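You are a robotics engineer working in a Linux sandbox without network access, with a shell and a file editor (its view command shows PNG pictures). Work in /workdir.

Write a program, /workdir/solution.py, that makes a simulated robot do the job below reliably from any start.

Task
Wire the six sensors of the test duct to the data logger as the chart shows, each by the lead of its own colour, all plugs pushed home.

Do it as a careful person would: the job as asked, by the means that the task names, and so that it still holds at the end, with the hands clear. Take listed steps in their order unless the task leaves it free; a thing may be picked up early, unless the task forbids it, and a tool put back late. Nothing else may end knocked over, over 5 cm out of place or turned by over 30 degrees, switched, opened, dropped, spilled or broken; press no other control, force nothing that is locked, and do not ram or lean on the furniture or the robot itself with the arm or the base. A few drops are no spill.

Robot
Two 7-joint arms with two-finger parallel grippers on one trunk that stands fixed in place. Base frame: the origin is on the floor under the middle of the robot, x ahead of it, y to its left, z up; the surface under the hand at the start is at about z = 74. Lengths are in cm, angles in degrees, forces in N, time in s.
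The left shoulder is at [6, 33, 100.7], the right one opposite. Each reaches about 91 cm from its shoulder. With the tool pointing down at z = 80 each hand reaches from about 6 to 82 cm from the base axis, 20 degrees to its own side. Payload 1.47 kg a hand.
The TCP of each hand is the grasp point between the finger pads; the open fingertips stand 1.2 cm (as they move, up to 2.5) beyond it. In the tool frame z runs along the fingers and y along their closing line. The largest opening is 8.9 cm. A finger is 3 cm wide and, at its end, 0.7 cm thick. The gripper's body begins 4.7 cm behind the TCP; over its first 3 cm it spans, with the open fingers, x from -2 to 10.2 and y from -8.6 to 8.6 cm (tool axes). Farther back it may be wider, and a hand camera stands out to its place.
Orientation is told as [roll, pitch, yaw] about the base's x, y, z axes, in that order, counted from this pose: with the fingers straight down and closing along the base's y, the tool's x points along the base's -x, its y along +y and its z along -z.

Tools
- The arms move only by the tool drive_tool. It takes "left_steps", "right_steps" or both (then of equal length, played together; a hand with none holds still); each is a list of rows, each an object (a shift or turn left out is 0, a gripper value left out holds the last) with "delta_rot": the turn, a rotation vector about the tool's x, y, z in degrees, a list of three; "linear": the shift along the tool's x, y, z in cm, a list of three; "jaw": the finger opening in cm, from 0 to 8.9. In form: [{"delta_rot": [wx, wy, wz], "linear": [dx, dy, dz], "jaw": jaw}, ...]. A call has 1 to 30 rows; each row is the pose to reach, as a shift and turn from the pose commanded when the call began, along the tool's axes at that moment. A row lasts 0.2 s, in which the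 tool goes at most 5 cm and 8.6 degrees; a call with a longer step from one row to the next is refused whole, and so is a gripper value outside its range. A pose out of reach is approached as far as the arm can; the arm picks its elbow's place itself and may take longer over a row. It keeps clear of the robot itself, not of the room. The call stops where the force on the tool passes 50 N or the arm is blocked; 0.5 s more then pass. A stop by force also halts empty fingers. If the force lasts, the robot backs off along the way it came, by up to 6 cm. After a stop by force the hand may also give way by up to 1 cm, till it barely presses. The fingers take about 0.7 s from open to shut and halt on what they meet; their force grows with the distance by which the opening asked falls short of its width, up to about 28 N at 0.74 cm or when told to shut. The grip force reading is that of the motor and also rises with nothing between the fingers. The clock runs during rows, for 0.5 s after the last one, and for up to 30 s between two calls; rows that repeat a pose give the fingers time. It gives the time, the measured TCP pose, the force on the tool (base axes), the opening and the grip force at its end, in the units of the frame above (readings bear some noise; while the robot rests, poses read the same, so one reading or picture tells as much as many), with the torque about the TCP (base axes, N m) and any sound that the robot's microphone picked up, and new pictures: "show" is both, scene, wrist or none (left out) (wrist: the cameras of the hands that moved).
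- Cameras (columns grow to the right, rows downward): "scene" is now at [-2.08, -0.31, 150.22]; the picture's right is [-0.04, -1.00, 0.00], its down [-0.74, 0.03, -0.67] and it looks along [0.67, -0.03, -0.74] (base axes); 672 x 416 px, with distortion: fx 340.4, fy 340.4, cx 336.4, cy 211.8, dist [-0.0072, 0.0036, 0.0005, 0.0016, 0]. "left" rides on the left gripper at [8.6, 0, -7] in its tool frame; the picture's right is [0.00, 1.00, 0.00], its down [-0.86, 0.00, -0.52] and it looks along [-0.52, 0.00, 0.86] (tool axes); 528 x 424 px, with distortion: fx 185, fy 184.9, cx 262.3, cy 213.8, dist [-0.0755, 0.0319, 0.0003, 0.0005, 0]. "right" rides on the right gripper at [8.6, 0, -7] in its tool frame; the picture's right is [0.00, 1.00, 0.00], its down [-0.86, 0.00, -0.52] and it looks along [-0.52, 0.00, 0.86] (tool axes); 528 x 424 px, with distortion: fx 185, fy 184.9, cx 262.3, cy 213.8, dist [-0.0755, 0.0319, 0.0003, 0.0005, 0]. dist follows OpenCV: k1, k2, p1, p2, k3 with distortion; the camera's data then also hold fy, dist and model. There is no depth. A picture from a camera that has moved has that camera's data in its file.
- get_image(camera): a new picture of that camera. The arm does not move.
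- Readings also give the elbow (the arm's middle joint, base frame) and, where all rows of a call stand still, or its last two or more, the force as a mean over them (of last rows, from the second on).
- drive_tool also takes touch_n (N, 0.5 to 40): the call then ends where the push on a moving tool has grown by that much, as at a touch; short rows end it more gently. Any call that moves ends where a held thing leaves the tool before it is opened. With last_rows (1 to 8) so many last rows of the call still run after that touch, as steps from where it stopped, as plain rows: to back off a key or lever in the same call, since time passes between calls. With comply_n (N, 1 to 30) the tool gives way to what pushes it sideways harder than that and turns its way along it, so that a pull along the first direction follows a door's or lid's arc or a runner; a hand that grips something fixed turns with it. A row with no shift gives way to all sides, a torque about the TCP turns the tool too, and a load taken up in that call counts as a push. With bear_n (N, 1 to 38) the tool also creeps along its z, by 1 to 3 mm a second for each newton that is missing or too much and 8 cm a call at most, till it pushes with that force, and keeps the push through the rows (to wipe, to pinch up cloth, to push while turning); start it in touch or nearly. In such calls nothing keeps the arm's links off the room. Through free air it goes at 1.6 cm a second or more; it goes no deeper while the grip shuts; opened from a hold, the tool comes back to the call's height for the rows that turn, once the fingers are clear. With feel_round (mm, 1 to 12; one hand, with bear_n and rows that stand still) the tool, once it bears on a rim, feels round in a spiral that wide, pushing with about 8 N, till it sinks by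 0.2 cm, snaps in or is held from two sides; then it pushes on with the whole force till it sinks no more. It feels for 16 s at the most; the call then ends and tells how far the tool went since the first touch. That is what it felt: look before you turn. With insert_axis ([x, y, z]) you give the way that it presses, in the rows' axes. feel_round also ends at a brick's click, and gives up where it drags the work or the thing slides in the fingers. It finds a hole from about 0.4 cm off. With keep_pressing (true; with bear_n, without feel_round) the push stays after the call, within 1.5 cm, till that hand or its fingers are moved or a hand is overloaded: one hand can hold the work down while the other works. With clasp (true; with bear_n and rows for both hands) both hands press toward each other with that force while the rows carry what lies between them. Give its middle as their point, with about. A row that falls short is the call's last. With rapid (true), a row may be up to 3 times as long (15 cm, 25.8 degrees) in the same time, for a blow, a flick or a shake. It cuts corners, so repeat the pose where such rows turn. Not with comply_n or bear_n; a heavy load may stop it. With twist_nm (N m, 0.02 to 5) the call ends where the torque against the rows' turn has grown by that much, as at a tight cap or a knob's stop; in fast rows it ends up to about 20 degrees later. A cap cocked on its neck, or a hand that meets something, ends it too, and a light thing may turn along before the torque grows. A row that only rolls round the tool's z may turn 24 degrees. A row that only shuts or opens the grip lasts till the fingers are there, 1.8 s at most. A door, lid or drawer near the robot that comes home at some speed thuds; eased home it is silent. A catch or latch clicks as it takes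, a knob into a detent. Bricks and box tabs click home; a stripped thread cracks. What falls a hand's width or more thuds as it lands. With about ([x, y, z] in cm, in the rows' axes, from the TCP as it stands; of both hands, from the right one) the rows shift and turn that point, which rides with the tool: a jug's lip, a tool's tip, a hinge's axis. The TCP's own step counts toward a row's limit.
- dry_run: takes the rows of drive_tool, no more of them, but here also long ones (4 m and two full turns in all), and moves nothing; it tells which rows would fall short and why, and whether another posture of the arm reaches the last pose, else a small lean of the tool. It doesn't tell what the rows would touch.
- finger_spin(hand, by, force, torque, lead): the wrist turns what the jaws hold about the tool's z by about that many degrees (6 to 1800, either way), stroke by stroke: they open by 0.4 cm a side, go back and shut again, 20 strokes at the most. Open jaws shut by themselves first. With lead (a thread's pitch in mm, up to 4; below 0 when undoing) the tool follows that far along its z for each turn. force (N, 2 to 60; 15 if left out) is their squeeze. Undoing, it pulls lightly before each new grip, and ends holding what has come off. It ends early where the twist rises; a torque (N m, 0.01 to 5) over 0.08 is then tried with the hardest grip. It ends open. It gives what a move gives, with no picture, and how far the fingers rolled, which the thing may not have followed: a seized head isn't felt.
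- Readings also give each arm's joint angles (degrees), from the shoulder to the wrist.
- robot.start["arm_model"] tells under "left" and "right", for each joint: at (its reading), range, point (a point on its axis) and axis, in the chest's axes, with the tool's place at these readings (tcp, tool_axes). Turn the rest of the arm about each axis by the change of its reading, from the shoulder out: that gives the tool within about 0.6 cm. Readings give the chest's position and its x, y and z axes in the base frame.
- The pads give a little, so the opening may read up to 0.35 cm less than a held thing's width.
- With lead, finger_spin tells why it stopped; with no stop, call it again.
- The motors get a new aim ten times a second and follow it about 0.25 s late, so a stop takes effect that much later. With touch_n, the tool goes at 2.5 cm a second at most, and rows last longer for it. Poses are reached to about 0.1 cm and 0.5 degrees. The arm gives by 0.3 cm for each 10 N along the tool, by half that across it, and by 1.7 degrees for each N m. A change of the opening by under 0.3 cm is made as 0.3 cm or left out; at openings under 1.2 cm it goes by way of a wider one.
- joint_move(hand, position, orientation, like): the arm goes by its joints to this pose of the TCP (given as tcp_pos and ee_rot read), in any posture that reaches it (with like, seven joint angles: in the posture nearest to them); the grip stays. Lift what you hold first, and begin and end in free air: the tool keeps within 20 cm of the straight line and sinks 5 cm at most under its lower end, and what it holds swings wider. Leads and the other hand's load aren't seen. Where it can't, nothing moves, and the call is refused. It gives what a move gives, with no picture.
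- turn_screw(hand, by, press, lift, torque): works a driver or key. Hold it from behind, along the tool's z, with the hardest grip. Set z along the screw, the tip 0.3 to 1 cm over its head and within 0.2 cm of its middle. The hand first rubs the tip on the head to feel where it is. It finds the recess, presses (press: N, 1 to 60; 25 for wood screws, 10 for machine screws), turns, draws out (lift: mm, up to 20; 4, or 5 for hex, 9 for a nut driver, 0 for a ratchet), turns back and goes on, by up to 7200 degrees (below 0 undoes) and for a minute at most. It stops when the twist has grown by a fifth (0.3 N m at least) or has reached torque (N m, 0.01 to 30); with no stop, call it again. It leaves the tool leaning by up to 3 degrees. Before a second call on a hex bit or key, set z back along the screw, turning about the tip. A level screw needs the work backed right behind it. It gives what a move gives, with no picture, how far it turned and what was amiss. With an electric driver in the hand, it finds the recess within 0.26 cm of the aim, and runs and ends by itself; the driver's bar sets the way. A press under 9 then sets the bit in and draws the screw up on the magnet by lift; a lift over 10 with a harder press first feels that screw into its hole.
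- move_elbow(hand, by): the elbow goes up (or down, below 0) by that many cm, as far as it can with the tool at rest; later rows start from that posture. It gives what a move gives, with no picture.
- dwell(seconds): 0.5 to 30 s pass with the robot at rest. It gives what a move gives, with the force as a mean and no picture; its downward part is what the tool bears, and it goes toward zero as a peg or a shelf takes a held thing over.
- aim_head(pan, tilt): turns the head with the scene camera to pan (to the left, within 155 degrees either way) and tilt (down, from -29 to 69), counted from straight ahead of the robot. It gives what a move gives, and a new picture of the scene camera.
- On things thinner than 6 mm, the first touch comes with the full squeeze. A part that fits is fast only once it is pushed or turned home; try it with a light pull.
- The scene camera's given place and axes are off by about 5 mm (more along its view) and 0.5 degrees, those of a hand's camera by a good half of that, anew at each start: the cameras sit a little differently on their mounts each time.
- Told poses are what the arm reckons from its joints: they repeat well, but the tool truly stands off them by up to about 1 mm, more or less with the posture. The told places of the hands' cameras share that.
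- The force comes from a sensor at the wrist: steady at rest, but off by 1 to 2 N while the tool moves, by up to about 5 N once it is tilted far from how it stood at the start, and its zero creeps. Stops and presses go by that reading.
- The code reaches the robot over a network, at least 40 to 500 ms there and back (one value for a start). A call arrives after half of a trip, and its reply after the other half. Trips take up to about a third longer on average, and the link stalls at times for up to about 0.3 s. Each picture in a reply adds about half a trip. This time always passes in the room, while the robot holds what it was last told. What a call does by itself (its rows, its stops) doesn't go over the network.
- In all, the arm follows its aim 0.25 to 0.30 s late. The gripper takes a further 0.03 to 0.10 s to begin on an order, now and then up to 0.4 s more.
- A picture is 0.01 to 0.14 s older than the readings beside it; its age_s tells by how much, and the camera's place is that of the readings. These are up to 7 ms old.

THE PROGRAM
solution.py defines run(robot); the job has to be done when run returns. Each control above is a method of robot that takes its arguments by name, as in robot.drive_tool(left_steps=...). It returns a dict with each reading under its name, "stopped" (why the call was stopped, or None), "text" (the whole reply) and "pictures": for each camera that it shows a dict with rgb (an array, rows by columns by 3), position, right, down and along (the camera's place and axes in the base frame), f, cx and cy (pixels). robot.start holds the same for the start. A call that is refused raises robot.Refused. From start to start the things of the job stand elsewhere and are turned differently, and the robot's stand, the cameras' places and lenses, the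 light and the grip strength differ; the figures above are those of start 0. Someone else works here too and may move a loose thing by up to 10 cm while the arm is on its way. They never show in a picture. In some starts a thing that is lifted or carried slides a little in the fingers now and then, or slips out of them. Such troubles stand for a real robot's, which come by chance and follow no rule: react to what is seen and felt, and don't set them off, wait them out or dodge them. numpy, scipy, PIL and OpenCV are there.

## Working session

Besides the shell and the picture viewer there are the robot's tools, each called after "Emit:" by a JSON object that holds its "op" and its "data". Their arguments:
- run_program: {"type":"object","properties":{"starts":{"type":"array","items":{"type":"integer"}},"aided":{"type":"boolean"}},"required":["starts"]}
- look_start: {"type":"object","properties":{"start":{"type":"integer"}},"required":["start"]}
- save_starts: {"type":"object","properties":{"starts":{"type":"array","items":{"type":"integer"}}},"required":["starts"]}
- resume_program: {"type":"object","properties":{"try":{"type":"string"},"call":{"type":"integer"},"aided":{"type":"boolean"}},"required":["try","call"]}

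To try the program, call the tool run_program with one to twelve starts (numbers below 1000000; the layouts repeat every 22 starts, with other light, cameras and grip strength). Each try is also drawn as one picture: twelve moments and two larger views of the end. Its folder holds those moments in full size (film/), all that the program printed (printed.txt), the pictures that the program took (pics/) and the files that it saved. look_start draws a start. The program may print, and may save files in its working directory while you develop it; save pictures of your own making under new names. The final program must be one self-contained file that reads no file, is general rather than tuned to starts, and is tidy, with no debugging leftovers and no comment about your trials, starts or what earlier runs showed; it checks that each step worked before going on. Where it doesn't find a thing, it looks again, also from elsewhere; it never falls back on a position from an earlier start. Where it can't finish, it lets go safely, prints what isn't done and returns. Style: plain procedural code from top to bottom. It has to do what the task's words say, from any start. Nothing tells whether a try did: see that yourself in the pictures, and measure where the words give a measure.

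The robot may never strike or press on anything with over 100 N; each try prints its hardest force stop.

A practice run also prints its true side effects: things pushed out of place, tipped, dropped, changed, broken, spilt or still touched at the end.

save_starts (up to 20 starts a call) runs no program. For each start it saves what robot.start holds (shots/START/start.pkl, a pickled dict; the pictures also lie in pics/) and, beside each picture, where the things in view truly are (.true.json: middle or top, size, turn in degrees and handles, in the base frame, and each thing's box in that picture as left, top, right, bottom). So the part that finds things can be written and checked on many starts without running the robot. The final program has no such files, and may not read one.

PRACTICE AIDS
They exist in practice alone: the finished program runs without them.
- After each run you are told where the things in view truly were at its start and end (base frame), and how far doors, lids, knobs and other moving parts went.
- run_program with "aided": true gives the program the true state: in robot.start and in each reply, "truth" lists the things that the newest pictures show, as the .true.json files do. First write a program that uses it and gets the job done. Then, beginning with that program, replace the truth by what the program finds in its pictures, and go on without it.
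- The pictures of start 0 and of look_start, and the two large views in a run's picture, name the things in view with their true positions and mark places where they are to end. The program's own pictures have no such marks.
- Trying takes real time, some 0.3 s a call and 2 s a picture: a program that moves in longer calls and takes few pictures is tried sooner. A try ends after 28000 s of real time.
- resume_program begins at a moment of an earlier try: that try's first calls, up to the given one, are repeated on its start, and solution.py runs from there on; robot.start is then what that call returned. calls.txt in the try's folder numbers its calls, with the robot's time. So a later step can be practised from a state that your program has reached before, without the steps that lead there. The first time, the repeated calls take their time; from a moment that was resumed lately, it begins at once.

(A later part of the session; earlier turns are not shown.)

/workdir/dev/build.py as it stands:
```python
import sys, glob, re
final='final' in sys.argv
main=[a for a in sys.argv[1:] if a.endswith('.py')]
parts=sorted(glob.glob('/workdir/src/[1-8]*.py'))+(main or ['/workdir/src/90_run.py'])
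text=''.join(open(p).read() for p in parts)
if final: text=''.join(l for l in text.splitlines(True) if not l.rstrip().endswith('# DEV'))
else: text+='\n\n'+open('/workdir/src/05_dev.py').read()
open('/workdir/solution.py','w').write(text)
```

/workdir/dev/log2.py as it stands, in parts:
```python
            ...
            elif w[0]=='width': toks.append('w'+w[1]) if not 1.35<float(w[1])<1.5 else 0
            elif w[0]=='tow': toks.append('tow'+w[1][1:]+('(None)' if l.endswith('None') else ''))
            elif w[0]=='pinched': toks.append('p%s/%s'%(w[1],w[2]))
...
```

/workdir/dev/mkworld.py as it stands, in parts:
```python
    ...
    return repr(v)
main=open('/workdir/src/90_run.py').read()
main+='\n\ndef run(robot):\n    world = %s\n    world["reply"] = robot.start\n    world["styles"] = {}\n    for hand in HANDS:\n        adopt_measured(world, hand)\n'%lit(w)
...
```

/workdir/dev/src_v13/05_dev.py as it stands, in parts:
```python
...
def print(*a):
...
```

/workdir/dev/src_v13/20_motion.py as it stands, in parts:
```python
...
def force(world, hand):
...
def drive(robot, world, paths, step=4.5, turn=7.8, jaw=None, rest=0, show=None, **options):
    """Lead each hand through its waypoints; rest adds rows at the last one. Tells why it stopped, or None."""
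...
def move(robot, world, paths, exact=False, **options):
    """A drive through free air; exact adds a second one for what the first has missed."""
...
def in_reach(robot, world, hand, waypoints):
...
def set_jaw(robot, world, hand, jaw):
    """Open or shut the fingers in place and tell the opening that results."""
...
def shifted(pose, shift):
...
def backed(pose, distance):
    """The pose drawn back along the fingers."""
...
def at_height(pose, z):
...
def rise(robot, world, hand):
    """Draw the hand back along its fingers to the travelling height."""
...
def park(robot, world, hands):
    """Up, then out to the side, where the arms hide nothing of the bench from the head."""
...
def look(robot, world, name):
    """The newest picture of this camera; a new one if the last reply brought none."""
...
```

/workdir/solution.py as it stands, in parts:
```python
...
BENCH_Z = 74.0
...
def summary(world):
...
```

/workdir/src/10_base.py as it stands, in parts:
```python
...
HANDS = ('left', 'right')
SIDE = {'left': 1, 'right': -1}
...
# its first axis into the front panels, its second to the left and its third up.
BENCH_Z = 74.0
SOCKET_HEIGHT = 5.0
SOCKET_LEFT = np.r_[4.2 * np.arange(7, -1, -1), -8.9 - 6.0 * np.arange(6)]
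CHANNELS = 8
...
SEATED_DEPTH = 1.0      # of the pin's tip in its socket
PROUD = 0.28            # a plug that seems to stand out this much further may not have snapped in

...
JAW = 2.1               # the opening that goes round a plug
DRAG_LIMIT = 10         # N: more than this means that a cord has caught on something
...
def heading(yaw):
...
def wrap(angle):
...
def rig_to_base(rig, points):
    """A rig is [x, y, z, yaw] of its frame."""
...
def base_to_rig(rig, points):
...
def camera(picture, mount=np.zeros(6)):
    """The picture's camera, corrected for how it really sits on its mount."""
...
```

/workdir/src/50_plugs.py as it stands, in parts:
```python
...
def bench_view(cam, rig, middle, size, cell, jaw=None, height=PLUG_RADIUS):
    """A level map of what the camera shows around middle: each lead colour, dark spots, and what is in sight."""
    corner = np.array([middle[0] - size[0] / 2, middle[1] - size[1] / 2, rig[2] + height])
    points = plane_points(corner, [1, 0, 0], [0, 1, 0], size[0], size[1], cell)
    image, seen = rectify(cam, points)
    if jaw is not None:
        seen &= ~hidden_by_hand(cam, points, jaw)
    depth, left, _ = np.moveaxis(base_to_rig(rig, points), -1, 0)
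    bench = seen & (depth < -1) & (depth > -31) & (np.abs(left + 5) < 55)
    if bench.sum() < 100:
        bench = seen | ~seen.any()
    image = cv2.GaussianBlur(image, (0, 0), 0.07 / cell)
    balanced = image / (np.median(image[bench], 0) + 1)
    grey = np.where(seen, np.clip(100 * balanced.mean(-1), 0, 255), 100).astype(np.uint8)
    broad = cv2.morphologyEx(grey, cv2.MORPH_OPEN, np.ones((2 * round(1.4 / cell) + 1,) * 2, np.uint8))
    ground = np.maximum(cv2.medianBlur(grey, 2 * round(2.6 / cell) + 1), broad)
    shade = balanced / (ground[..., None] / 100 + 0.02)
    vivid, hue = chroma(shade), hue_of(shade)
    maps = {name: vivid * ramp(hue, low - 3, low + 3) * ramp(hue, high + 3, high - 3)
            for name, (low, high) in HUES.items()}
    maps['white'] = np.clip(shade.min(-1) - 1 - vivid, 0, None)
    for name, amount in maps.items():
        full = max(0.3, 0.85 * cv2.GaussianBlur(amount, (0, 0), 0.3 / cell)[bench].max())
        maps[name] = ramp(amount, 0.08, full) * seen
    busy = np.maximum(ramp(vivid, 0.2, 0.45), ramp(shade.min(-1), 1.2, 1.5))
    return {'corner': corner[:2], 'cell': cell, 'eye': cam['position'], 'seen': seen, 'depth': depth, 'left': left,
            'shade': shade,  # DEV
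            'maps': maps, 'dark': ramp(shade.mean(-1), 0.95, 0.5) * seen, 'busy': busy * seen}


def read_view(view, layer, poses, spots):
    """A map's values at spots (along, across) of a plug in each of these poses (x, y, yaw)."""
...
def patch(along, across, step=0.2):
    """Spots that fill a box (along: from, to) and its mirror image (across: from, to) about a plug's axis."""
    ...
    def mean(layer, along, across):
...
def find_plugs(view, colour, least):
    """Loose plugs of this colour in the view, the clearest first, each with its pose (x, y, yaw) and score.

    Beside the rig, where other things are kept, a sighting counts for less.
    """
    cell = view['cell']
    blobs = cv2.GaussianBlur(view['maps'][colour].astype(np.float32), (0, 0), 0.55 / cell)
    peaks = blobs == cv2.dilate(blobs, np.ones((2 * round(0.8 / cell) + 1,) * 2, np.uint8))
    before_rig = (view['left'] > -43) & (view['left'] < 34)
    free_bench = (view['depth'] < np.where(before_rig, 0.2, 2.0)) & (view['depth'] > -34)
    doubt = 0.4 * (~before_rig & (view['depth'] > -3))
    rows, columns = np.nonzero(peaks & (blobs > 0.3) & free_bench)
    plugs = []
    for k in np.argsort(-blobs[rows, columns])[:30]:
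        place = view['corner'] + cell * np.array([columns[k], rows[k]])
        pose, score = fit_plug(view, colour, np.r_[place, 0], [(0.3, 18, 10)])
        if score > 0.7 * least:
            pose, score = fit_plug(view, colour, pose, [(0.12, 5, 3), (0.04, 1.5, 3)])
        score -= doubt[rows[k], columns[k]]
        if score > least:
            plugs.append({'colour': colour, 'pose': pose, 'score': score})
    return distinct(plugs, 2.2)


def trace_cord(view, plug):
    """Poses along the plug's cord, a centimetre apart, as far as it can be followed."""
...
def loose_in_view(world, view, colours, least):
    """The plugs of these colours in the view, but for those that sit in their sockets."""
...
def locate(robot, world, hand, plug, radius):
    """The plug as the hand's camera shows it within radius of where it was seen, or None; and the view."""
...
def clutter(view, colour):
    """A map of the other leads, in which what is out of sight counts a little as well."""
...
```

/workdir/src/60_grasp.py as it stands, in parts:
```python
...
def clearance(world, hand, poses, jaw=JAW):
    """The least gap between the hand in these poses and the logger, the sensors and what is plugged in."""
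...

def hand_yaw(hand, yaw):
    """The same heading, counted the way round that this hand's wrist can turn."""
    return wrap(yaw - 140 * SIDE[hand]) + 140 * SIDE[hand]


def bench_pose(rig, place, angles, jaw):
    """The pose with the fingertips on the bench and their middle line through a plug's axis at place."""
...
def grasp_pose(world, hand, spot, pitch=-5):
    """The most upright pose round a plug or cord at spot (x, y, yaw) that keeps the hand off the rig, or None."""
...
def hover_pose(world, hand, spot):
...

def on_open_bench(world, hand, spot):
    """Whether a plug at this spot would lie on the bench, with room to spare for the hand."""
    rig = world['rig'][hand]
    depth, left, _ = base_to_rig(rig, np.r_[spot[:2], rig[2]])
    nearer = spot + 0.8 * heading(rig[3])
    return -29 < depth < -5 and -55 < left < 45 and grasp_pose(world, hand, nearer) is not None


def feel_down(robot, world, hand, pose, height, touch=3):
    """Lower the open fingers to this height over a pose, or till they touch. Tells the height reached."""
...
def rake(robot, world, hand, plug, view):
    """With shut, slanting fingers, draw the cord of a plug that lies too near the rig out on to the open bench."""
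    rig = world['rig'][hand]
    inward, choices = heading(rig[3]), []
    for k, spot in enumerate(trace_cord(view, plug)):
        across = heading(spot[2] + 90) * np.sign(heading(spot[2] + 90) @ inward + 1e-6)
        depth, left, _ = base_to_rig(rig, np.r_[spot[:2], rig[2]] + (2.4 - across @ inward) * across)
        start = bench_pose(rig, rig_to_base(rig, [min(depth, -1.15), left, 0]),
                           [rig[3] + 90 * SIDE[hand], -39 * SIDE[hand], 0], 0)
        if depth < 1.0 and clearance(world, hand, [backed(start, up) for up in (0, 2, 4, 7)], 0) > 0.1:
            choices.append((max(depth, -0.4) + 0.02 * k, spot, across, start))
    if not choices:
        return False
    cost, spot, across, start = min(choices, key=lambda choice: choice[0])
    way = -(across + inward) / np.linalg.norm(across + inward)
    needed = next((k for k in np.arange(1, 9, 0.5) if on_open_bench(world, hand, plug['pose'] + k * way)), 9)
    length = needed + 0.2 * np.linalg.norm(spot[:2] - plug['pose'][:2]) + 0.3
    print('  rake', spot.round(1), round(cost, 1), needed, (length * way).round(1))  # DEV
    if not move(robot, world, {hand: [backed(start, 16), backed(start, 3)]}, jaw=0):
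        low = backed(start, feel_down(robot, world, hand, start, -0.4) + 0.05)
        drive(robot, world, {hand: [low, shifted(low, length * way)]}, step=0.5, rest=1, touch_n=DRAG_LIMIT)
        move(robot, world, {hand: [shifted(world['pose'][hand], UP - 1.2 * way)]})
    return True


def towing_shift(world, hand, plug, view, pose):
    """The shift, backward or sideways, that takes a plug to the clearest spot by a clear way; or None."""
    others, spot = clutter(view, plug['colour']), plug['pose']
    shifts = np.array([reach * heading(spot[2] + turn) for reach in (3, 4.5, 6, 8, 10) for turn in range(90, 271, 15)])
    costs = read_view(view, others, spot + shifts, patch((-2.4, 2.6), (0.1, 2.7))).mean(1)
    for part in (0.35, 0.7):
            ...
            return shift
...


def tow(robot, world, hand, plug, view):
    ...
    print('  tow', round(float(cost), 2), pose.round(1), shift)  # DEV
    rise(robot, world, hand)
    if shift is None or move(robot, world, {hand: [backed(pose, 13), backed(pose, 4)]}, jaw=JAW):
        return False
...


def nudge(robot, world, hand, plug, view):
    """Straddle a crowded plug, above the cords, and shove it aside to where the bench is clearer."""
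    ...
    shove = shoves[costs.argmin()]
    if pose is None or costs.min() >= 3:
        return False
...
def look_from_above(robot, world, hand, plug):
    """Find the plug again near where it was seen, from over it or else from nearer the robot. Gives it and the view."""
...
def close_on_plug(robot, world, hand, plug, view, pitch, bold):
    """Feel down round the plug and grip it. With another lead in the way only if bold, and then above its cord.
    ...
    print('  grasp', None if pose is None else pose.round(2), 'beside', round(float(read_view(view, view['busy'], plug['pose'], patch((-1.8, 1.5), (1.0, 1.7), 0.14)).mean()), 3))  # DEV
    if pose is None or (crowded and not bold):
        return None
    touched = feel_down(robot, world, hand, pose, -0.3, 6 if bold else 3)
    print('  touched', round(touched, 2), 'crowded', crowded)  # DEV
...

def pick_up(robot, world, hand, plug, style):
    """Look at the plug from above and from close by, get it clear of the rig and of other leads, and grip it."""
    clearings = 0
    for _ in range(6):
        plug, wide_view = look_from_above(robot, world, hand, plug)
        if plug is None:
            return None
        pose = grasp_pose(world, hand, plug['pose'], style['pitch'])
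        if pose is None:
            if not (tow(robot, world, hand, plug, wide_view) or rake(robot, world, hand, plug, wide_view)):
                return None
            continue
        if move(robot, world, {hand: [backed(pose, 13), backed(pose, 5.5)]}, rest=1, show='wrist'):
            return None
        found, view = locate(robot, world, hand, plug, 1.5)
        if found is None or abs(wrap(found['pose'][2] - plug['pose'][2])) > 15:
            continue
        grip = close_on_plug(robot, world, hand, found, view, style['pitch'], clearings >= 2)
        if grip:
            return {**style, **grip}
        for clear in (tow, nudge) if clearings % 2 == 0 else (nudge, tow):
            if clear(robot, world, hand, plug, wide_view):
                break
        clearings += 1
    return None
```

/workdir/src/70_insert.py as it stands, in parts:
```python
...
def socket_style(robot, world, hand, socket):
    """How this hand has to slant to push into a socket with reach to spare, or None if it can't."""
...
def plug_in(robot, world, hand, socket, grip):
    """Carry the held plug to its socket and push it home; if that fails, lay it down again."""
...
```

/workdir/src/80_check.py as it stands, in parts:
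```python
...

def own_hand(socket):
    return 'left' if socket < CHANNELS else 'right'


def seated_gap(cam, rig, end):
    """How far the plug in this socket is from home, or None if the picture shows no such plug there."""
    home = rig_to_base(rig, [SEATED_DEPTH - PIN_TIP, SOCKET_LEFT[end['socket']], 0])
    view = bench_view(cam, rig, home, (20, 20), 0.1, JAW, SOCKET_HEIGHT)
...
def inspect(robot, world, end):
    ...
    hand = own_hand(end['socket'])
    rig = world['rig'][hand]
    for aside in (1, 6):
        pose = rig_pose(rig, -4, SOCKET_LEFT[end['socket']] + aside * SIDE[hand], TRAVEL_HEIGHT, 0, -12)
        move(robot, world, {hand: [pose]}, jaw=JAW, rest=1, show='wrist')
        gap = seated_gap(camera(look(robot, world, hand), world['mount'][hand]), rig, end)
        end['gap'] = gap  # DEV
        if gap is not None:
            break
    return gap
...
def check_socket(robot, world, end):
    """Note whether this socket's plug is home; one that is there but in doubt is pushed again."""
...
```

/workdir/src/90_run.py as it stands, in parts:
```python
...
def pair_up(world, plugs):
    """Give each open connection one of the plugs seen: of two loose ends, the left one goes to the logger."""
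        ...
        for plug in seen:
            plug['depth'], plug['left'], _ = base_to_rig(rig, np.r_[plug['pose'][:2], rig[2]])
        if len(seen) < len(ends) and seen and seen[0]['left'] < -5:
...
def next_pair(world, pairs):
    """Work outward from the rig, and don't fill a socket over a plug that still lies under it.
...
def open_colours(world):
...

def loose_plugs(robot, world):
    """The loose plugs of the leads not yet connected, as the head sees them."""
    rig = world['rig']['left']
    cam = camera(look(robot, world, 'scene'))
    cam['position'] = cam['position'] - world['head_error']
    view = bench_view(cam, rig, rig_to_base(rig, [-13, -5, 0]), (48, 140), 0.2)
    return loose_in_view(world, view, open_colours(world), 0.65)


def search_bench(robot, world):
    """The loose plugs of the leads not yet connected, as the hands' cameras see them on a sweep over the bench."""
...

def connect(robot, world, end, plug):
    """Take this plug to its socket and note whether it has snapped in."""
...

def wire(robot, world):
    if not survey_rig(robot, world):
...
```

```bash
cd /workdir && cp -r src dev/src_v14 && python3 - <<'E'
p='src/10_base.py'; s=open(p).read()
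s=s.replace("BENCH_Z = 74.0\n","BENCH_Z = 74.0\nBENCH_EDGE = -33.2\n")
s=s.replace("PROUD = 0.28","LEAD_LENGTH = 75.0\nPROUD = 0.28")
open(p,'w').write(s)

p='src/50_plugs.py'; s=open(p).read()
s=s.replace("(view['depth'] > -34)","(view['depth'] > BENCH_EDGE - 3)")
s=s.replace("(depth > -31)","(depth > BENCH_EDGE + 2)")
open(p,'w').write(s)

p='src/60_grasp.py'; s=open(p).read()
s=s.replace('''def on_open_bench(world, hand, spot):
    """Whether a plug at this spot would lie on the bench, with room to spare for the hand."""
    rig = world['rig'][hand]
    depth, left, _ = base_to_rig(rig, np.r_[spot[:2], rig[2]])
    nearer = spot + 0.8 * heading(rig[3])
    return -29 < depth < -5 and -55 < left < 45 and grasp_pose(world, hand, nearer) is not None
''','''def depth_and_left(rig, spot):
    return base_to_rig(rig, np.r_[spot[:2], rig[2]])[:2]


def on_open_bench(world, hand, spot):
    """Whether a plug at this spot would lie on the bench, with room to spare for the hand."""
    depth, left = depth_and_left(world['rig'][hand], spot)
    nearer = spot + 0.8 * heading(world['rig'][hand][3])
    return BENCH_EDGE + 4 < depth < -5 and -62 < left < 52 and grasp_pose(world, hand, nearer) is not None
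''')
s=s.replace('''    rig = world['rig'][hand]
    inward, choices = heading(rig[3]), []
    for k, spot in enumerate(trace_cord(view, plug)):
        across = heading(spot[2] + 90) * np.sign(heading(spot[2] + 90) @ inward + 1e-6)
        depth, left, _ = base_to_rig(rig, np.r_[spot[:2], rig[2]] + (2.4 - across @ inward) * across)
''','''    rig = world['rig'][hand]
    if depth_and_left(rig, plug['pose'])[0] < -9:
        return False
    inward, choices = heading(rig[3]), []
    for k, spot in enumerate(trace_cord(view, plug)):
        across = heading(spot[2] + 90) * np.sign(heading(spot[2] + 90) @ inward + 1e-6)
        depth, left = depth_and_left(rig, spot + (2.4 - across @ inward) * across)
''')
s=s.replace('''    needed = next((k for k in np.arange(1, 9, 0.5) if''','''    needed = next((k for k in np.arange(2, 9, 0.5) if''')
s=s.replace('''    if not move(robot, world, {hand: [backed(start, 16), backed(start, 3)]}, jaw=0):''','''    rise(robot, world, hand)
    if not move(robot, world, {hand: [backed(start, 16), backed(start, 3)]}, jaw=0):''')
a=s.index('def towing_shift'); b=s.index('def nudge')
s=s[:a]+'''def towing_shift(world, hand, plug, view, pose, way):
    """The shift, within a right angle of this way, that takes a plug to the clearest spot by a clear path; or None."""
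    others, spot = clutter(view, plug['colour']), plug['pose']
    shifts = np.array([reach * heading(way + turn) for reach in (3, 4.5, 6, 8, 10) for turn in range(-90, 91, 15)])
    costs = read_view(view, others, spot + shifts, patch((-2.4, 2.6), (0.1, 2.7))).mean(1)
    for part in (0.35, 0.7):
        costs += 0.2 * read_view(view, others, spot + part * shifts, patch((-5, 2), (0.1, 0.7))).mean(1)
    costs += 0.03 * np.array([max(0, BENCH_EDGE + 8 - depth_and_left(world['rig'][hand], spot + shift)[0])
                              for shift in shifts])
    for shift in shifts[np.argsort(costs + 0.003 * np.linalg.norm(shifts, axis=1))]:
        if on_open_bench(world, hand, spot + shift) and clearance(
                world, hand, [backed(shifted(pose, part * shift), 1) for part in (0.3, 0.6, 1)]) > 0.3:
            return shift
    return None


def pinch_and_draw(robot, world, hand, plug, view, spots, way):
    """Pinch a lead at the clearest of these spots and draw its plug about this way. Tells whether it did."""
    others, choices = clutter(view, plug['colour']), []
    for k, spot in enumerate(spots):
        pose = grasp_pose(world, hand, spot, 0)
        beside = read_view(view, others, spot, patch((-1.9, 1.9), (0.1, 1.9))).mean()
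        if (pose is not None and abs(pose[4]) <= 10 and beside < 0.25
                and depth_and_left(world['rig'][hand], spot)[0] > BENCH_EDGE + 1.5):
            choices.append((beside + 0.006 * k + 0.002 * abs(pose[4]), pose))
    if not choices:
        return False
    cost, pose = min(choices, key=lambda choice: choice[0])
    shift = towing_shift(world, hand, plug, view, pose, way)
    print('  tug' if len(spots) == 1 else '  tow', round(float(cost), 2), pose.round(1), shift)  # DEV
    rise(robot, world, hand)
    if shift is None or move(robot, world, {hand: [backed(pose, 13), backed(pose, 4)]}, jaw=JAW):
        return False
    height = feel_down(robot, world, hand, pose, -0.3, 6)
    width = set_jaw(robot, world, hand, 0) if height < 0.7 else 0
    print('  pinched', round(height, 2), width)  # DEV
    if width > 0.15:
        goal = shifted(pose, shift)
        drive(robot, world, {hand: [backed(pose, 1.2), backed(goal, 1.2), backed(goal, 0.6)]},
              step=0.5, rest=1, touch_n=DRAG_LIMIT)
    set_jaw(robot, world, hand, JAW)
    return width > 0.15


def tow(robot, world, hand, plug, view):
    """Draw a plug backward or aside by its cord."""
    return pinch_and_draw(robot, world, hand, plug, view, trace_cord(view, plug), plug['pose'][2] + 180)


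def tug(robot, world, hand, plug, view):
    """Draw a plug forward or aside by its metal nose."""
    nose = plug['pose'] + 2.9 * heading(plug['pose'][2])
    return pinch_and_draw(robot, world, hand, plug, view, [nose], plug['pose'][2])


'''+s[b:]
s=s.replace("    if pose is None or costs.min() >= 3:","    if pose is None or abs(pose[4]) > 5 or costs.min() >= 3:")
s=s.replace('''    if pose is None or (crowded and not bold):
        return None
''','''    bold = bold and pose is not None and abs(pose[4]) <= 5
    if pose is None or (crowded and not bold):
        return None
''')
a=s.index('def pick_up')
s=s[:a]+'''def pick_up(robot, world, hand, plug, style):
    """Look at the plug from above and from close by and grip it.

    One that lies too near the rig or another lead is first moved clear, by another means each time.
    """
    means = [tow, tug, nudge, rake]
    for attempt in range(6):
        plug, wide_view = look_from_above(robot, world, hand, plug)
        if plug is None:
            return None
        pose = grasp_pose(world, hand, plug['pose'], style['pitch'])
        if pose is not None:
            if move(robot, world, {hand: [backed(pose, 13), backed(pose, 5.5)]}, rest=1, show='wrist'):
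                return None
            found, view = locate(robot, world, hand, plug, 1.5)
            if found is None or abs(wrap(found['pose'][2] - plug['pose'][2])) > 15:
                continue
            grip = close_on_plug(robot, world, hand, found, view, style['pitch'], attempt >= 2)
            if grip:
                return {**style, **grip}
        for _ in means:
            means.append(means.pop(0))
            if means[-1](robot, world, hand, plug, wide_view):
                break
        else:
            if pose is None or attempt >= 2:
                return None
    return None


def haul(robot, world, socket, crossing):
    """Bring up the free end of a lead that hangs from this socket over the bench's edge, crossing it there.

    The shut fingers sweep along the edge and then inward, and the cord runs round them as round a post.
    """
    side = -SIDE[own_hand(socket)]
    corner, goal = (SOCKET_LEFT[socket] + side * (LEAD_LENGTH - spare) for spare in (25, 13))
    stations = [(BENCH_EDGE + 1.7, crossing - 6 * side), (BENCH_EDGE + 1.7, corner), (BENCH_EDGE + 17, goal)]
    for hand in HANDS[::side]:
        rig = world['rig'][hand]
        start, *path = (bench_pose(rig, rig_to_base(rig, [depth, left, 0]), [rig[3] + 90 * SIDE[hand], 0, 0], 0)
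                        for depth, left in stations)
        if in_reach(robot, world, hand, [backed(start, 14), start] + path):
            if not move(robot, world, {hand: [backed(start, 14), backed(start, 3)]}, jaw=0):
                height = feel_down(robot, world, hand, start, -0.4) + 0.12
                print('  haul', hand, round(crossing, 1), round(height, 2))  # DEV
                drive(robot, world, {hand: [backed(pose, height) for pose in [start] + path]}, step=1.0, touch_n=6)
            park(robot, world, [hand])
            return
'''
s=s.replace('''

def hand_yaw(hand, yaw):''','''

def own_hand(socket):
    return 'left' if socket < CHANNELS else 'right'


def hand_yaw(hand, yaw):''')
open(p,'w').write(s)

p='src/80_check.py'; s=open(p).read()
s=s.replace('''def own_hand(socket):
    return 'left' if socket < CHANNELS else 'right'


''','')
open(p,'w').write(s)

p='src/90_run.py'; s=open(p).read()
s=s.replace("plug['depth'], plug['left'], _ = base_to_rig(rig, np.r_[plug['pose'][:2], rig[2]])","plug['depth'], plug['left'] = depth_and_left(rig, plug['pose'])")
s=s.replace('''def loose_plugs(robot, world):
    """The loose plugs of the leads not yet connected, as the head sees them."""
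    rig = world['rig']['left']
    cam = camera(look(robot, world, 'scene'))
    cam['position'] = cam['position'] - world['head_error']
    view = bench_view(cam, rig, rig_to_base(rig, [-13, -5, 0]), (48, 140), 0.2)
    return loose_in_view(world, view, open_colours(world), 0.65)
''','''def head_view(robot, world):
    rig = world['rig']['left']
    cam = camera(look(robot, world, 'scene'))
    cam['position'] = cam['position'] - world['head_error']
    return bench_view(cam, rig, rig_to_base(rig, [-16, -5, 0]), (52, 140), 0.2)
''')
a=s.index('def connect(robot'); b=s.index('def wire(')
s=s[:a]+'''def hand_for(robot, world, end, plug):
    """The hand that reaches both the plug and its socket, or None."""
    for hand in sorted(HANDS, key=lambda hand: hand != own_hand(end['socket'])):
        above = hover_pose(world, hand, plug['pose'])
        if socket_style(robot, world, hand, end['socket']) and in_reach(robot, world, hand, [above, backed(above, -14)]):
            return hand
    world['phantoms'].append(plug)
    return None


def connect(robot, world, end, plug):
    """Take this plug to its socket and note whether it has snapped in."""
    end['tries'] += 1
    hand = hand_for(robot, world, end, plug)
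    if hand is None:
        return
    grip = pick_up(robot, world, hand, plug, socket_style(robot, world, hand, end['socket']))
    end['done'] = bool(grip) and plug_in(robot, world, hand, end['socket'], grip)
    park(robot, world, [hand])
    if grip and not end['done']:
        check_socket(robot, world, end)
        park(robot, world, [own_hand(end['socket'])])


def secure_plug_at_edge(robot, world, pairs):
    """Draw a plug that lies at the bench's edge inward, before it slides off. Tells whether there was one."""
    for end, plug in pairs:
        if plug['depth'] < BENCH_EDGE + 2 and end['rescues'] < 2:
            end['rescues'] += 1
            print('NEXT', round(world['reply']['time']), end['colour'], 'edge', plug['pose'].round(1), round(plug['score'], 2), len(pairs))  # DEV
            hand = hand_for(robot, world, end, plug)
            if hand:
                plug, view = look_from_above(robot, world, hand, plug)
                if plug and not tow(robot, world, hand, plug, view):
                    tug(robot, world, hand, plug, view)
                park(robot, world, [hand])
            return True
    return False


def recover_hanging_end(robot, world, view):
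    """Haul in a lead that is plugged in at one end and runs over the bench's edge. Tells whether there was one."""
    rig, lefts = world['rig']['left'], np.arange(-60, 50, 0.5)
    spots = np.array([np.r_[rig_to_base(rig, [BENCH_EDGE, left, 0])[:2], rig[3]] for left in lefts])
    for end in world['ends']:
        other = next(other for other in world['ends'] if other['colour'] == end['colour'] and other is not end)
        if other['done'] and not end['done'] and end['rescues'] < 5:
            tint = cv2.dilate(view['maps'][end['colour']], np.ones((7, 7), np.uint8))
            across = read_view(view, tint, spots, patch((-2.5, 1.5), (0, 0))).mean(1)
            print('NEXT', round(world['reply']['time']), end['colour'], 'hang', lefts[across.argmax()], round(across.max(), 2))  # DEV
            if across.max() > 0.15:
                end['rescues'] += 1
                haul(robot, world, other['socket'], lefts[across.argmax()])
                return True
    return False


def connect_loose_plugs(robot, world):
    """Plug in one loose end after another, looking anew each time, since the leads drag each other along."""
    while open_colours(world):
        view = head_view(robot, world)
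        pairs = (pair_up(world, loose_in_view(world, view, open_colours(world), 0.65))
                 or pair_up(world, search_bench(robot, world)))
        if pairs and not secure_plug_at_edge(robot, world, pairs):
            end, plug = next_pair(world, pairs)
            print('NEXT', round(world['reply']['time']), end['colour'], end['socket'], plug['pose'].round(1), round(plug['score'], 2), len(pairs))  # DEV
            connect(robot, world, end, plug)
        elif not pairs and not recover_hanging_end(robot, world, view):
            return


'''+s[b:]
open(p,'w').write(s)
E
cat src/40_chart.py | tail -30; awk '$2>415 && $2<440' runs/015_start41/calls.txt
```

```text
    column_fit = sum(any_digit[row + 20:row + 90] for row in rows)
    top, column = np.unravel_index(column_fit.argmax(), column_fit.shape) + np.array([20, 0])
    fits = matches[:, top + rows, 320 + column].T
    swatches = np.array([np.median(image[top + row + 9:top + row + 23, column + 28:column + 52], (0, 1)) for row in rows])
    names, channels, ranked = name_colours(swatches), fits.argmax(1) + 1, np.sort(fits, 1)
    print('chart', names, channels, ranked[:, -1].round(2), (ranked[:, -1] - ranked[:, -2]).round(2))  # DEV
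    clear = ranked[:, -1].min() > 0.7 and (ranked[:, -1] - ranked[:, -2]).min() > 0.015
    return dict(zip(names, channels)) if names and clear and len(set(channels)) == len(rows) else None


def read_caps(cam, rig):
    """The colour of each sensor, from left to right."""
    spots = [[[depth, left + side, SENSOR_TOP] for depth in (1.0, 1.8, 2.6) for side in (-0.8, 0, 0.8)]
             for left in SOCKET_LEFT[CHANNELS:]]
    pixels = project(cam, rig_to_base(rig, spots))
    return name_colours(np.median(sample(cam['rgb'], pixels), 1)) if in_picture(cam, pixels).all() else None


def read_wiring(robot, world):
    """The twelve connections to be made, each a colour and a socket; none if they can't be read."""
    rig, channels, caps = world['rig']['right'], None, None
    path = [rig_pose(rig, -8, -17, 24, -10, -20)]
    for view in ((2, -17, 30, -10, -33), (0, -15, 33, -5, -40), (4, -19, 28, -10, -28), (-3, -18, 26, -10, -36)):
        move(robot, world, {'right': path + [rig_pose(rig, *view)]}, jaw=8.9, rest=2, show='wrist')
        cam, path = camera(look(robot, world, 'right'), world['mount']['right']), []
        channels, caps = channels or read_chart(cam, rig), caps or read_caps(cam, rig)
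        if channels and caps:
            return [{'colour': colour, 'socket': socket, 'done': False, 'tries': 0}
                    for k, colour in enumerate(caps) for socket in (channels[colour] - 1, CHANNELS + k)]
    return []
266 416.2 s drive_tool
267 417.6 s drive_tool
268 418.4 s drive_tool
269 419.6 s drive_tool
270 420.9 s drive_tool
271 423.5 s drive_tool
272 424.8 s joint_move
273 424.8 s get_image
274 425.0 s dry_run
275 425.1 s dry_run
276 425.1 s dry_run
277 425.2 s dry_run
278 425.2 s dry_run
279 430.2 s drive_tool
280 431.6 s drive_tool
281 436.6 s drive_tool
282 436.7 s get_image
283 436.9 s dry_run
```

```bash
cd /workdir && sed -i "s/'done': False, 'tries': 0}/'done': False, 'tries': 0, 'rescues': 0}/" src/40_chart.py && sed -i "s/        for _ in means:/        for _ in range(len(means)):/" src/60_grasp.py && cat > /tmp/body.py <<'E'
for end in world['ends']:
    end['rescues'] = 0
world['pose'] = {hand: np.array([48, 60 * SIDE[hand], BENCH_Z + 28, 75 * SIDE[hand], 0, 0.]) for hand in HANDS}
connect_loose_plugs(robot, world)
summary(world)
E
python3 dev/mkworld.py 015_start41 62 /tmp/body.py && python3 -c "import ast;ast.parse(open('solution.py').read())" && sed -i "s/elif w\[0\]=='tow': toks.append('tow'+/elif w[0] in('tow','tug'): toks.append(w[0]+/" dev/log2.py
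```

```text
(no output)
```

Emit:
{"op": "resume_program", "data": {"try": "015_start41", "call": 272, "aided": true}}

```text
start 41: the program ran to its end; ended at 549 s after 59 calls; force stops 0; side effects: none; picture: runs/016_start41/film.png
truly, at the start (base frame, cm): red lead middle [41.7, 10.5, 74.4]; red plug middle [36.8, 45.7, 74.7], turned -171.0 degrees; red plug middle [45.7, -24.7, 74.7], turned 1.0 degrees; yellow lead middle [57.4, 6.8, 74.3]; yellow plug middle [56.9, 43.3, 74.7], turned -179.0 degrees; yellow plug middle [58.0, -29.8, 74.7], turned 1.0 degrees; green lead middle [43.2, -9.6, 74.3]; green plug middle [31.1, 25.3, 74.5], turned 22.0 degrees; green plug middle [49.0, -46.4, 74.7], turned -173.0 degrees; blue lead middle [60.0, -0.1, 74.3]; blue plug middle [59.7, 35.7, 74.7], turned 0.0 degrees; blue plug middle [60.3, -35.9, 74.7], turned -6.0 degrees; white lead middle [44.3, -3.5, 74.4]; white plug middle [42.1, 32.3, 74.7], turned 17.0 degrees; white plug middle [42.5, -39.8, 74.7], turned -179.0 degrees; orange lead middle [53.1, 13.7, 74.3]
truly, at the end (base frame, cm): red lead middle [47.0, 9.9, 75.9]; red plug middle [64.3, 25.9, 79.0], turned -88.0 degrees; red plug middle [64.4, -4.0, 79.0], turned 94.0 degrees; yellow lead middle [52.4, 8.0, 75.8]; yellow plug middle [64.5, 34.3, 79.0], turned -90.0 degrees; yellow plug middle [64.4, -10.1, 79.0], turned 87.0 degrees; green lead middle [49.1, 5.8, 75.9]; green plug middle [64.4, 13.3, 79.0], turned -90.0 degrees; green plug middle [64.4, -15.9, 79.0], turned -93.0 degrees; blue lead middle [49.4, 1.1, 75.7]; blue plug middle [64.5, 21.7, 79.0], turned 84.0 degrees; blue plug middle [64.5, -22.0, 79.0], turned -96.0 degrees; white lead middle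 [47.0, -10.0, 76.0]; white plug middle [64.5, 4.9, 79.0], turned -89.0 degrees; white plug middle [64.5, -28.0, 79.0], turned -93.0 degrees; orange lead middle [49.9, -7.8, 76.1]
DONE 12 tries 14 gaps [None, None, None, None, None, None, None, None, None, None, None, None]
```

```bash
cd /workdir && cut -c1-175 runs/016_start41/log.txt | grep -v "pic " | awk '/hang/{f=1} f' | head -40
```

```text
NEXT 480 green hang -16.5 0.88
    484.5 l 34.03 -17.55 79.52 90 0 0 err 0.36 -0.07 -0.05 0.1 F [0.5, -0.2, -0.2] w 0.0 j [10, 59, 67, 97, -59, 67, 4] 
    485.3 l 34.03 -17.55 78.42 90 0 0 err -0.02 -0.03 0.06 0.1 F [0.6, 0.3, -0.5] w 0.0 j [11, 60, 66, 98, -60, 66, 5] 
    486.1 l 34.03 -17.55 78.42 90 0 0 err -0.02 -0.01 -0.03 0.4 F [0.3, 0.1, -0.2] w 0.0 j [11, 59, 66, 98, -60, 65, 5] 
    488.5 l 34.03 -17.55 76.12 90 0 0 err 0.02 0.01 0.41 0.4 F [0.2, -0.1, 0.2] w 0.0 j [12, 61, 64, 97, -61, 64, 5] stopped in row 9 (left hand): the force on the tool change
  haul left -16.5 0.13
    500.9 l 34.05 11.23 76.65 90 0 0 err -0.04 0.03 -0.08 0.1 F [0.9, -0.9, -0.2] w 0.0 j [-51, 44, 82, 147, -66, 49, -6] 
    513.6 l 39.43 38.25 76.65 90 0 0 err -0.60 -0.41 -0.21 0.2 F [0.5, -0.5, -0.1] w 0.0 j [-102, 51, 86, 151, -71, 55, -49] stopped in row 30 (left hand): the force on the to
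    515.0 l 38.88 37.87 91.00 90 0 0 err -0.11 -0.06 0.04 0.2 F [0.0, -0.1, -0.5] w 0.0 j [-116, 56, 117, 145, -49, 76, -58] 
    516.8 l 48.00 60.00 102.00 75 0 0 err 0.07 0.09 0.00 0.2 F [0.8, -0.4, -0.1] w 0.0 j [-102, 54, 103, 99, -52, 95, -102] 
NEXT 517 green 5 [ 33.1  44.  139. ] 1.46 1
    519.8 l 33.10 43.98 91.02 139 0 -5 err -0.05 -0.00 -0.03 0.2 F [0.2, -0.1, -0.3] w 2.08 j [-137, 53, 126, 150, -45, 77, -22] 
  locate green [([33.12, 43.08, 139.0], np.float64(1.91))]
    521.3 l 33.72 42.56 82.12 139 0 -5 err 0.01 0.02 -0.01 0.2 F [0.2, 0.0, -0.2] w 2.08 j [-130, 43, 110, 157, -54, 59, -17] 
  locate green [([32.94, 43.18, 140.5], np.float64(1.73))]
  grasp [ 33.18  42.98  76.64 140.5    0.    -5.  ] beside 0.0
    522.2 l 33.31 42.88 78.53 140 0 -5 err -0.01 -0.04 -0.04 0.5 F [0.0, 0.1, 0.1] w 2.08 j [-125, 38, 100, 158, -59, 51, -15] 
    523.0 l 33.31 42.88 78.53 140 0 -5 err -0.01 0.02 -0.01 0.3 F [0.1, -0.1, 0.0] w 2.08 j [-125, 38, 100, 158, -59, 51, -14] 
    525.4 l 33.16 43.00 76.34 140 0 -5 err 0.12 -0.03 0.31 0.1 F [0.3, 0.0, 0.0] w 2.08 j [-121, 36, 93, 158, -62, 47, -12] stopped in row 8 (left hand): the force on the tool
  touched 0.01 crowded False
    526.2 l 33.19 42.98 76.75 140 0 -5 err -0.03 0.01 -0.01 0.1 F [0.2, -0.1, -0.3] w 2.08 j [-121, 36, 94, 158, -62, 47, -13] 
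    527.4 l 33.19 42.98 76.75 140 0 -5 err -0.03 0.00 -0.01 0.1 F [0.3, 0.0, -0.2] w 1.41 j [-121, 36, 94, 158, -62, 47, -13] 
  width 1.41 [ 0.3  0.  -0.2]
    534.0 l 61.26 13.32 81.08 -0 0 -5 err -0.09 -0.04 -0.01 0.1 F [0.2, 0.0, -0.2] w 1.41 j [-35, 63, 75, 99, -69, 70, -121] 
    534.9 l 61.26 13.32 81.08 -0 0 -5 err 0.00 -0.05 0.01 0.2 F [0.4, -0.2, -0.4] w 1.41 j [-35, 63, 75, 99, -69, 70, -122] 
    537.4 l 64.16 13.32 81.08 -0 0 -5 err -1.50 0.02 0.04 0.6 F [0.8, 0.0, -0.7] w 1.41 j [-33, 64, 74, 96, -69, 70, -124] stopped in row 9 (left hand): the force on the tool 
  face 0.1 [ 0.8  0.  -0.7] True
    539.0 l 63.41 13.32 81.08 -0 0 -5 err -0.41 -0.02 0.04 0.6 F [-9.8, 3.6, 4.3] w 1.41 j [-32, 64, 73, 94, -68, 71, -124] 
  probe [-0.02  0.  ] 0.33 [-9.8  3.6  4.3]
    540.4 l 63.91 13.32 81.08 -0 0 -5 err -0.71 -0.03 0.07 0.9 F [-18.2, 6.1, 6.9] w 1.41 j [-31, 64, 73, 93, -68, 72, -124] 
  push [-2.35  8.36  7.13] [-18.2   6.1   6.9] False
    541.6 l 64.16 13.32 81.08 -0 0 -5 err -0.63 -0.03 0.06 0.9 F [-15.5, 5.2, 6.0] w 1.41 j [-31, 65, 73, 92, -68, 72, -125]  heard: snap
  push [-2.02  8.36  7.12] [-15.5   5.2   6. ] True
  seated left 5 [ 0.95 -0.02  0.1 ]
    542.6 l 63.53 13.29 81.14 -0 0 -5 err -0.02 0.01 -0.03 0.2 F [0.1, 0.0, -0.6] w 1.41 j [-31, 64, 73, 93, -68, 70, -124] 
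    543.8 l 63.53 13.29 81.14 -0 0 -5 err -0.02 -0.08 -0.02 0.2 F [0.4, 0.1, -0.4] w 2.08 j [-31, 64, 73, 93, -68, 70, -124] 
    545.0 l 62.67 13.29 91.00 -0 0 -5 err -0.07 -0.02 -0.10 0.1 F [0.5, 0.1, -0.6] w 2.08 j [-34, 57, 81, 91, -61, 79, -127] 
    548.8 l 48.00 60.00 102.00 75 0 0 err -0.04 -0.23 0.15 0.4 F [0.5, -0.1, -0.4] w 2.08 j [-104, 47, 100, 100, -47, 90, -104] 
```

View /workdir/runs/016_start41/film.png

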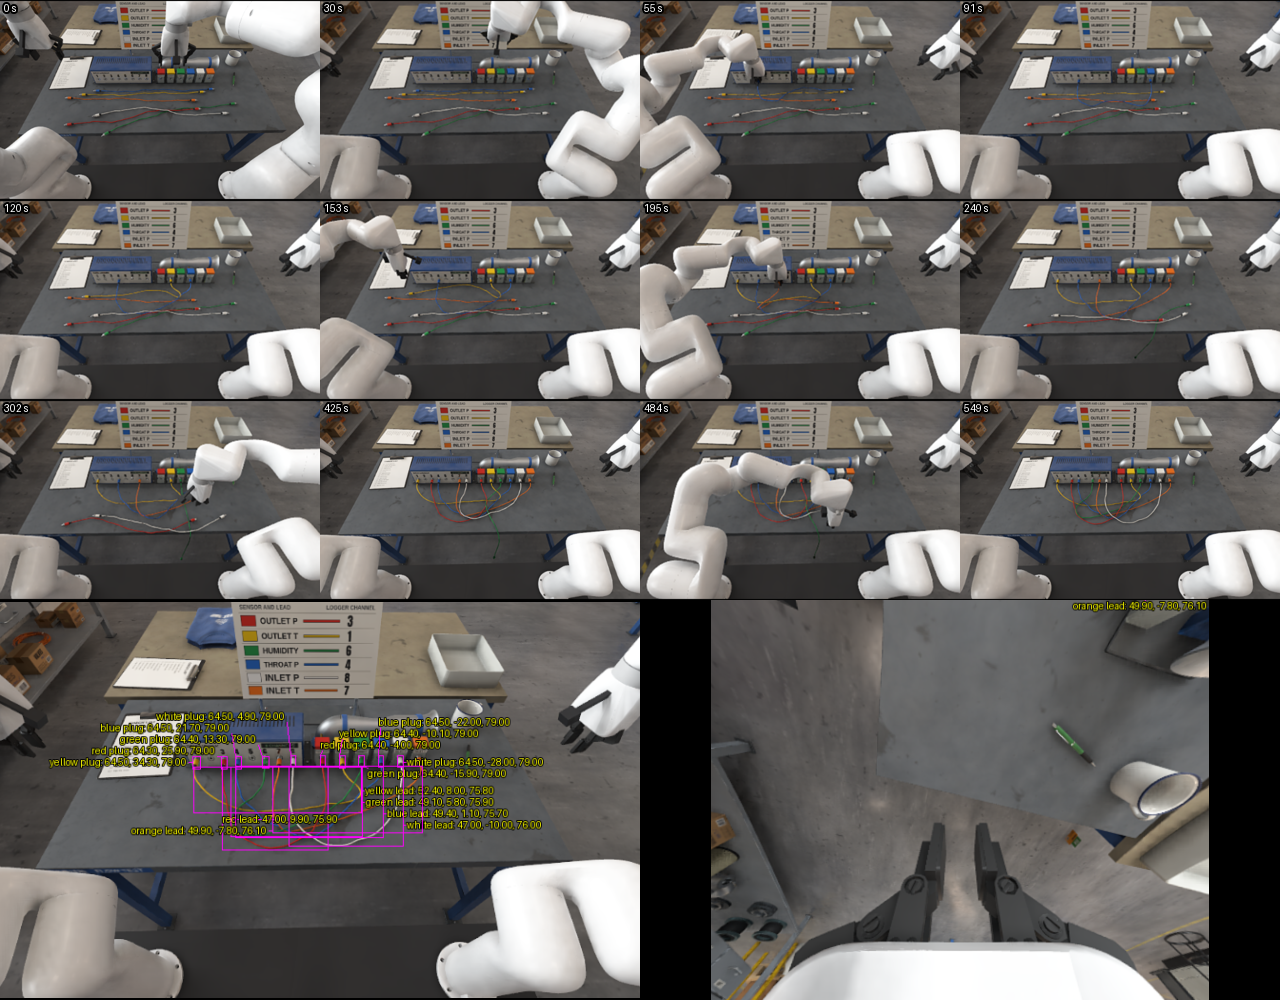

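```bash
cd /workdir && grep "^NEXT\|locate" runs/016_start41/log.txt | cut -c1-150; python3 - <<'E'
p='src/60_grasp.py'; s=open(p).read()
a=s.index('def haul')
s=s[:a]+'''def sweep(robot, world, hand, start, path):
    """Lower the shut fingers at start and lead them just over the bench through the path, unless something holds them."""
    if move(robot, world, {hand: [backed(start, 14), backed(start, 3)]}, jaw=0):
        return
    height = feel_down(robot, world, hand, start, -0.4) + 0.12
    for pose in path:
        goal = backed(pose, height)
        while drive(robot, world, {hand: [at_height(world['pose'][hand], goal[2]), goal]}, step=1.0, touch_n=6):
            goal[2] += 0.05
            if np.linalg.norm(force(world, hand)[:2]) > 4 or goal[2] > pose[2] + height + 0.22:
                return


def haul(robot, world, socket, crossing):
    """Bring up the free end of a lead that hangs from this socket over the bench's edge, crossing it there.

    The shut fingers sweep along the edge and then inward, and the cord runs round them as round a post.
    """
    side = -SIDE[own_hand(socket)]
    corner, goal = (SOCKET_LEFT[socket] + side * (LEAD_LENGTH - spare) for spare in (26, 14))
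    stations = [(BENCH_EDGE + 1.7, crossing - 6 * side), (BENCH_EDGE + 1.7, corner), (BENCH_EDGE + 17, goal)]
    for hand in HANDS[::side]:
        rig = world['rig'][hand]
        start, *path = (bench_pose(rig, rig_to_base(rig, [depth, left, 0]), [rig[3] + 90 * SIDE[hand], 0, 0], 0)
                        for depth, left in stations)
        if in_reach(robot, world, hand, [backed(start, 14), start] + path):
            print('  haul', hand, round(crossing, 1))  # DEV
            sweep(robot, world, hand, start, path)
            park(robot, world, [hand])
            return
'''
open(p,'w').write(s)
E
```

```text
NEXT 425 green 5 [ 63.9 -16.6 124. ] 0.83 1
  locate green []
  locate green []
NEXT 438 green 5 [ 42.8  -7.2 142. ] 0.72 1
  locate green []
  locate green []
NEXT 448 green edge [  29.2  -12.  -134.5] 0.69 1
  locate green []
  locate green []
NEXT 480 green hang -16.5 0.88
NEXT 517 green 5 [ 33.1  44.  139. ] 1.46 1
  locate green [([33.12, 43.08, 139.0], np.float64(1.91))]
  locate green [([32.94, 43.18, 140.5], np.float64(1.73))]
```

```bash
cd /workdir && sed -i "s/if plug\['depth'\] < BENCH_EDGE + 2 and end\['rescues'\] < 2:/if plug['depth'] < BENCH_EDGE + 2 and belief(world, plug) > 0.85 and end['rescues'] < 3:/; s/end\['rescues'\] < 5:/end['rescues'] < 6:/" src/90_run.py && python3 dev/build.py && python3 -m pyflakes solution.py
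```

```text
python3.13: No module named pyflakes
```

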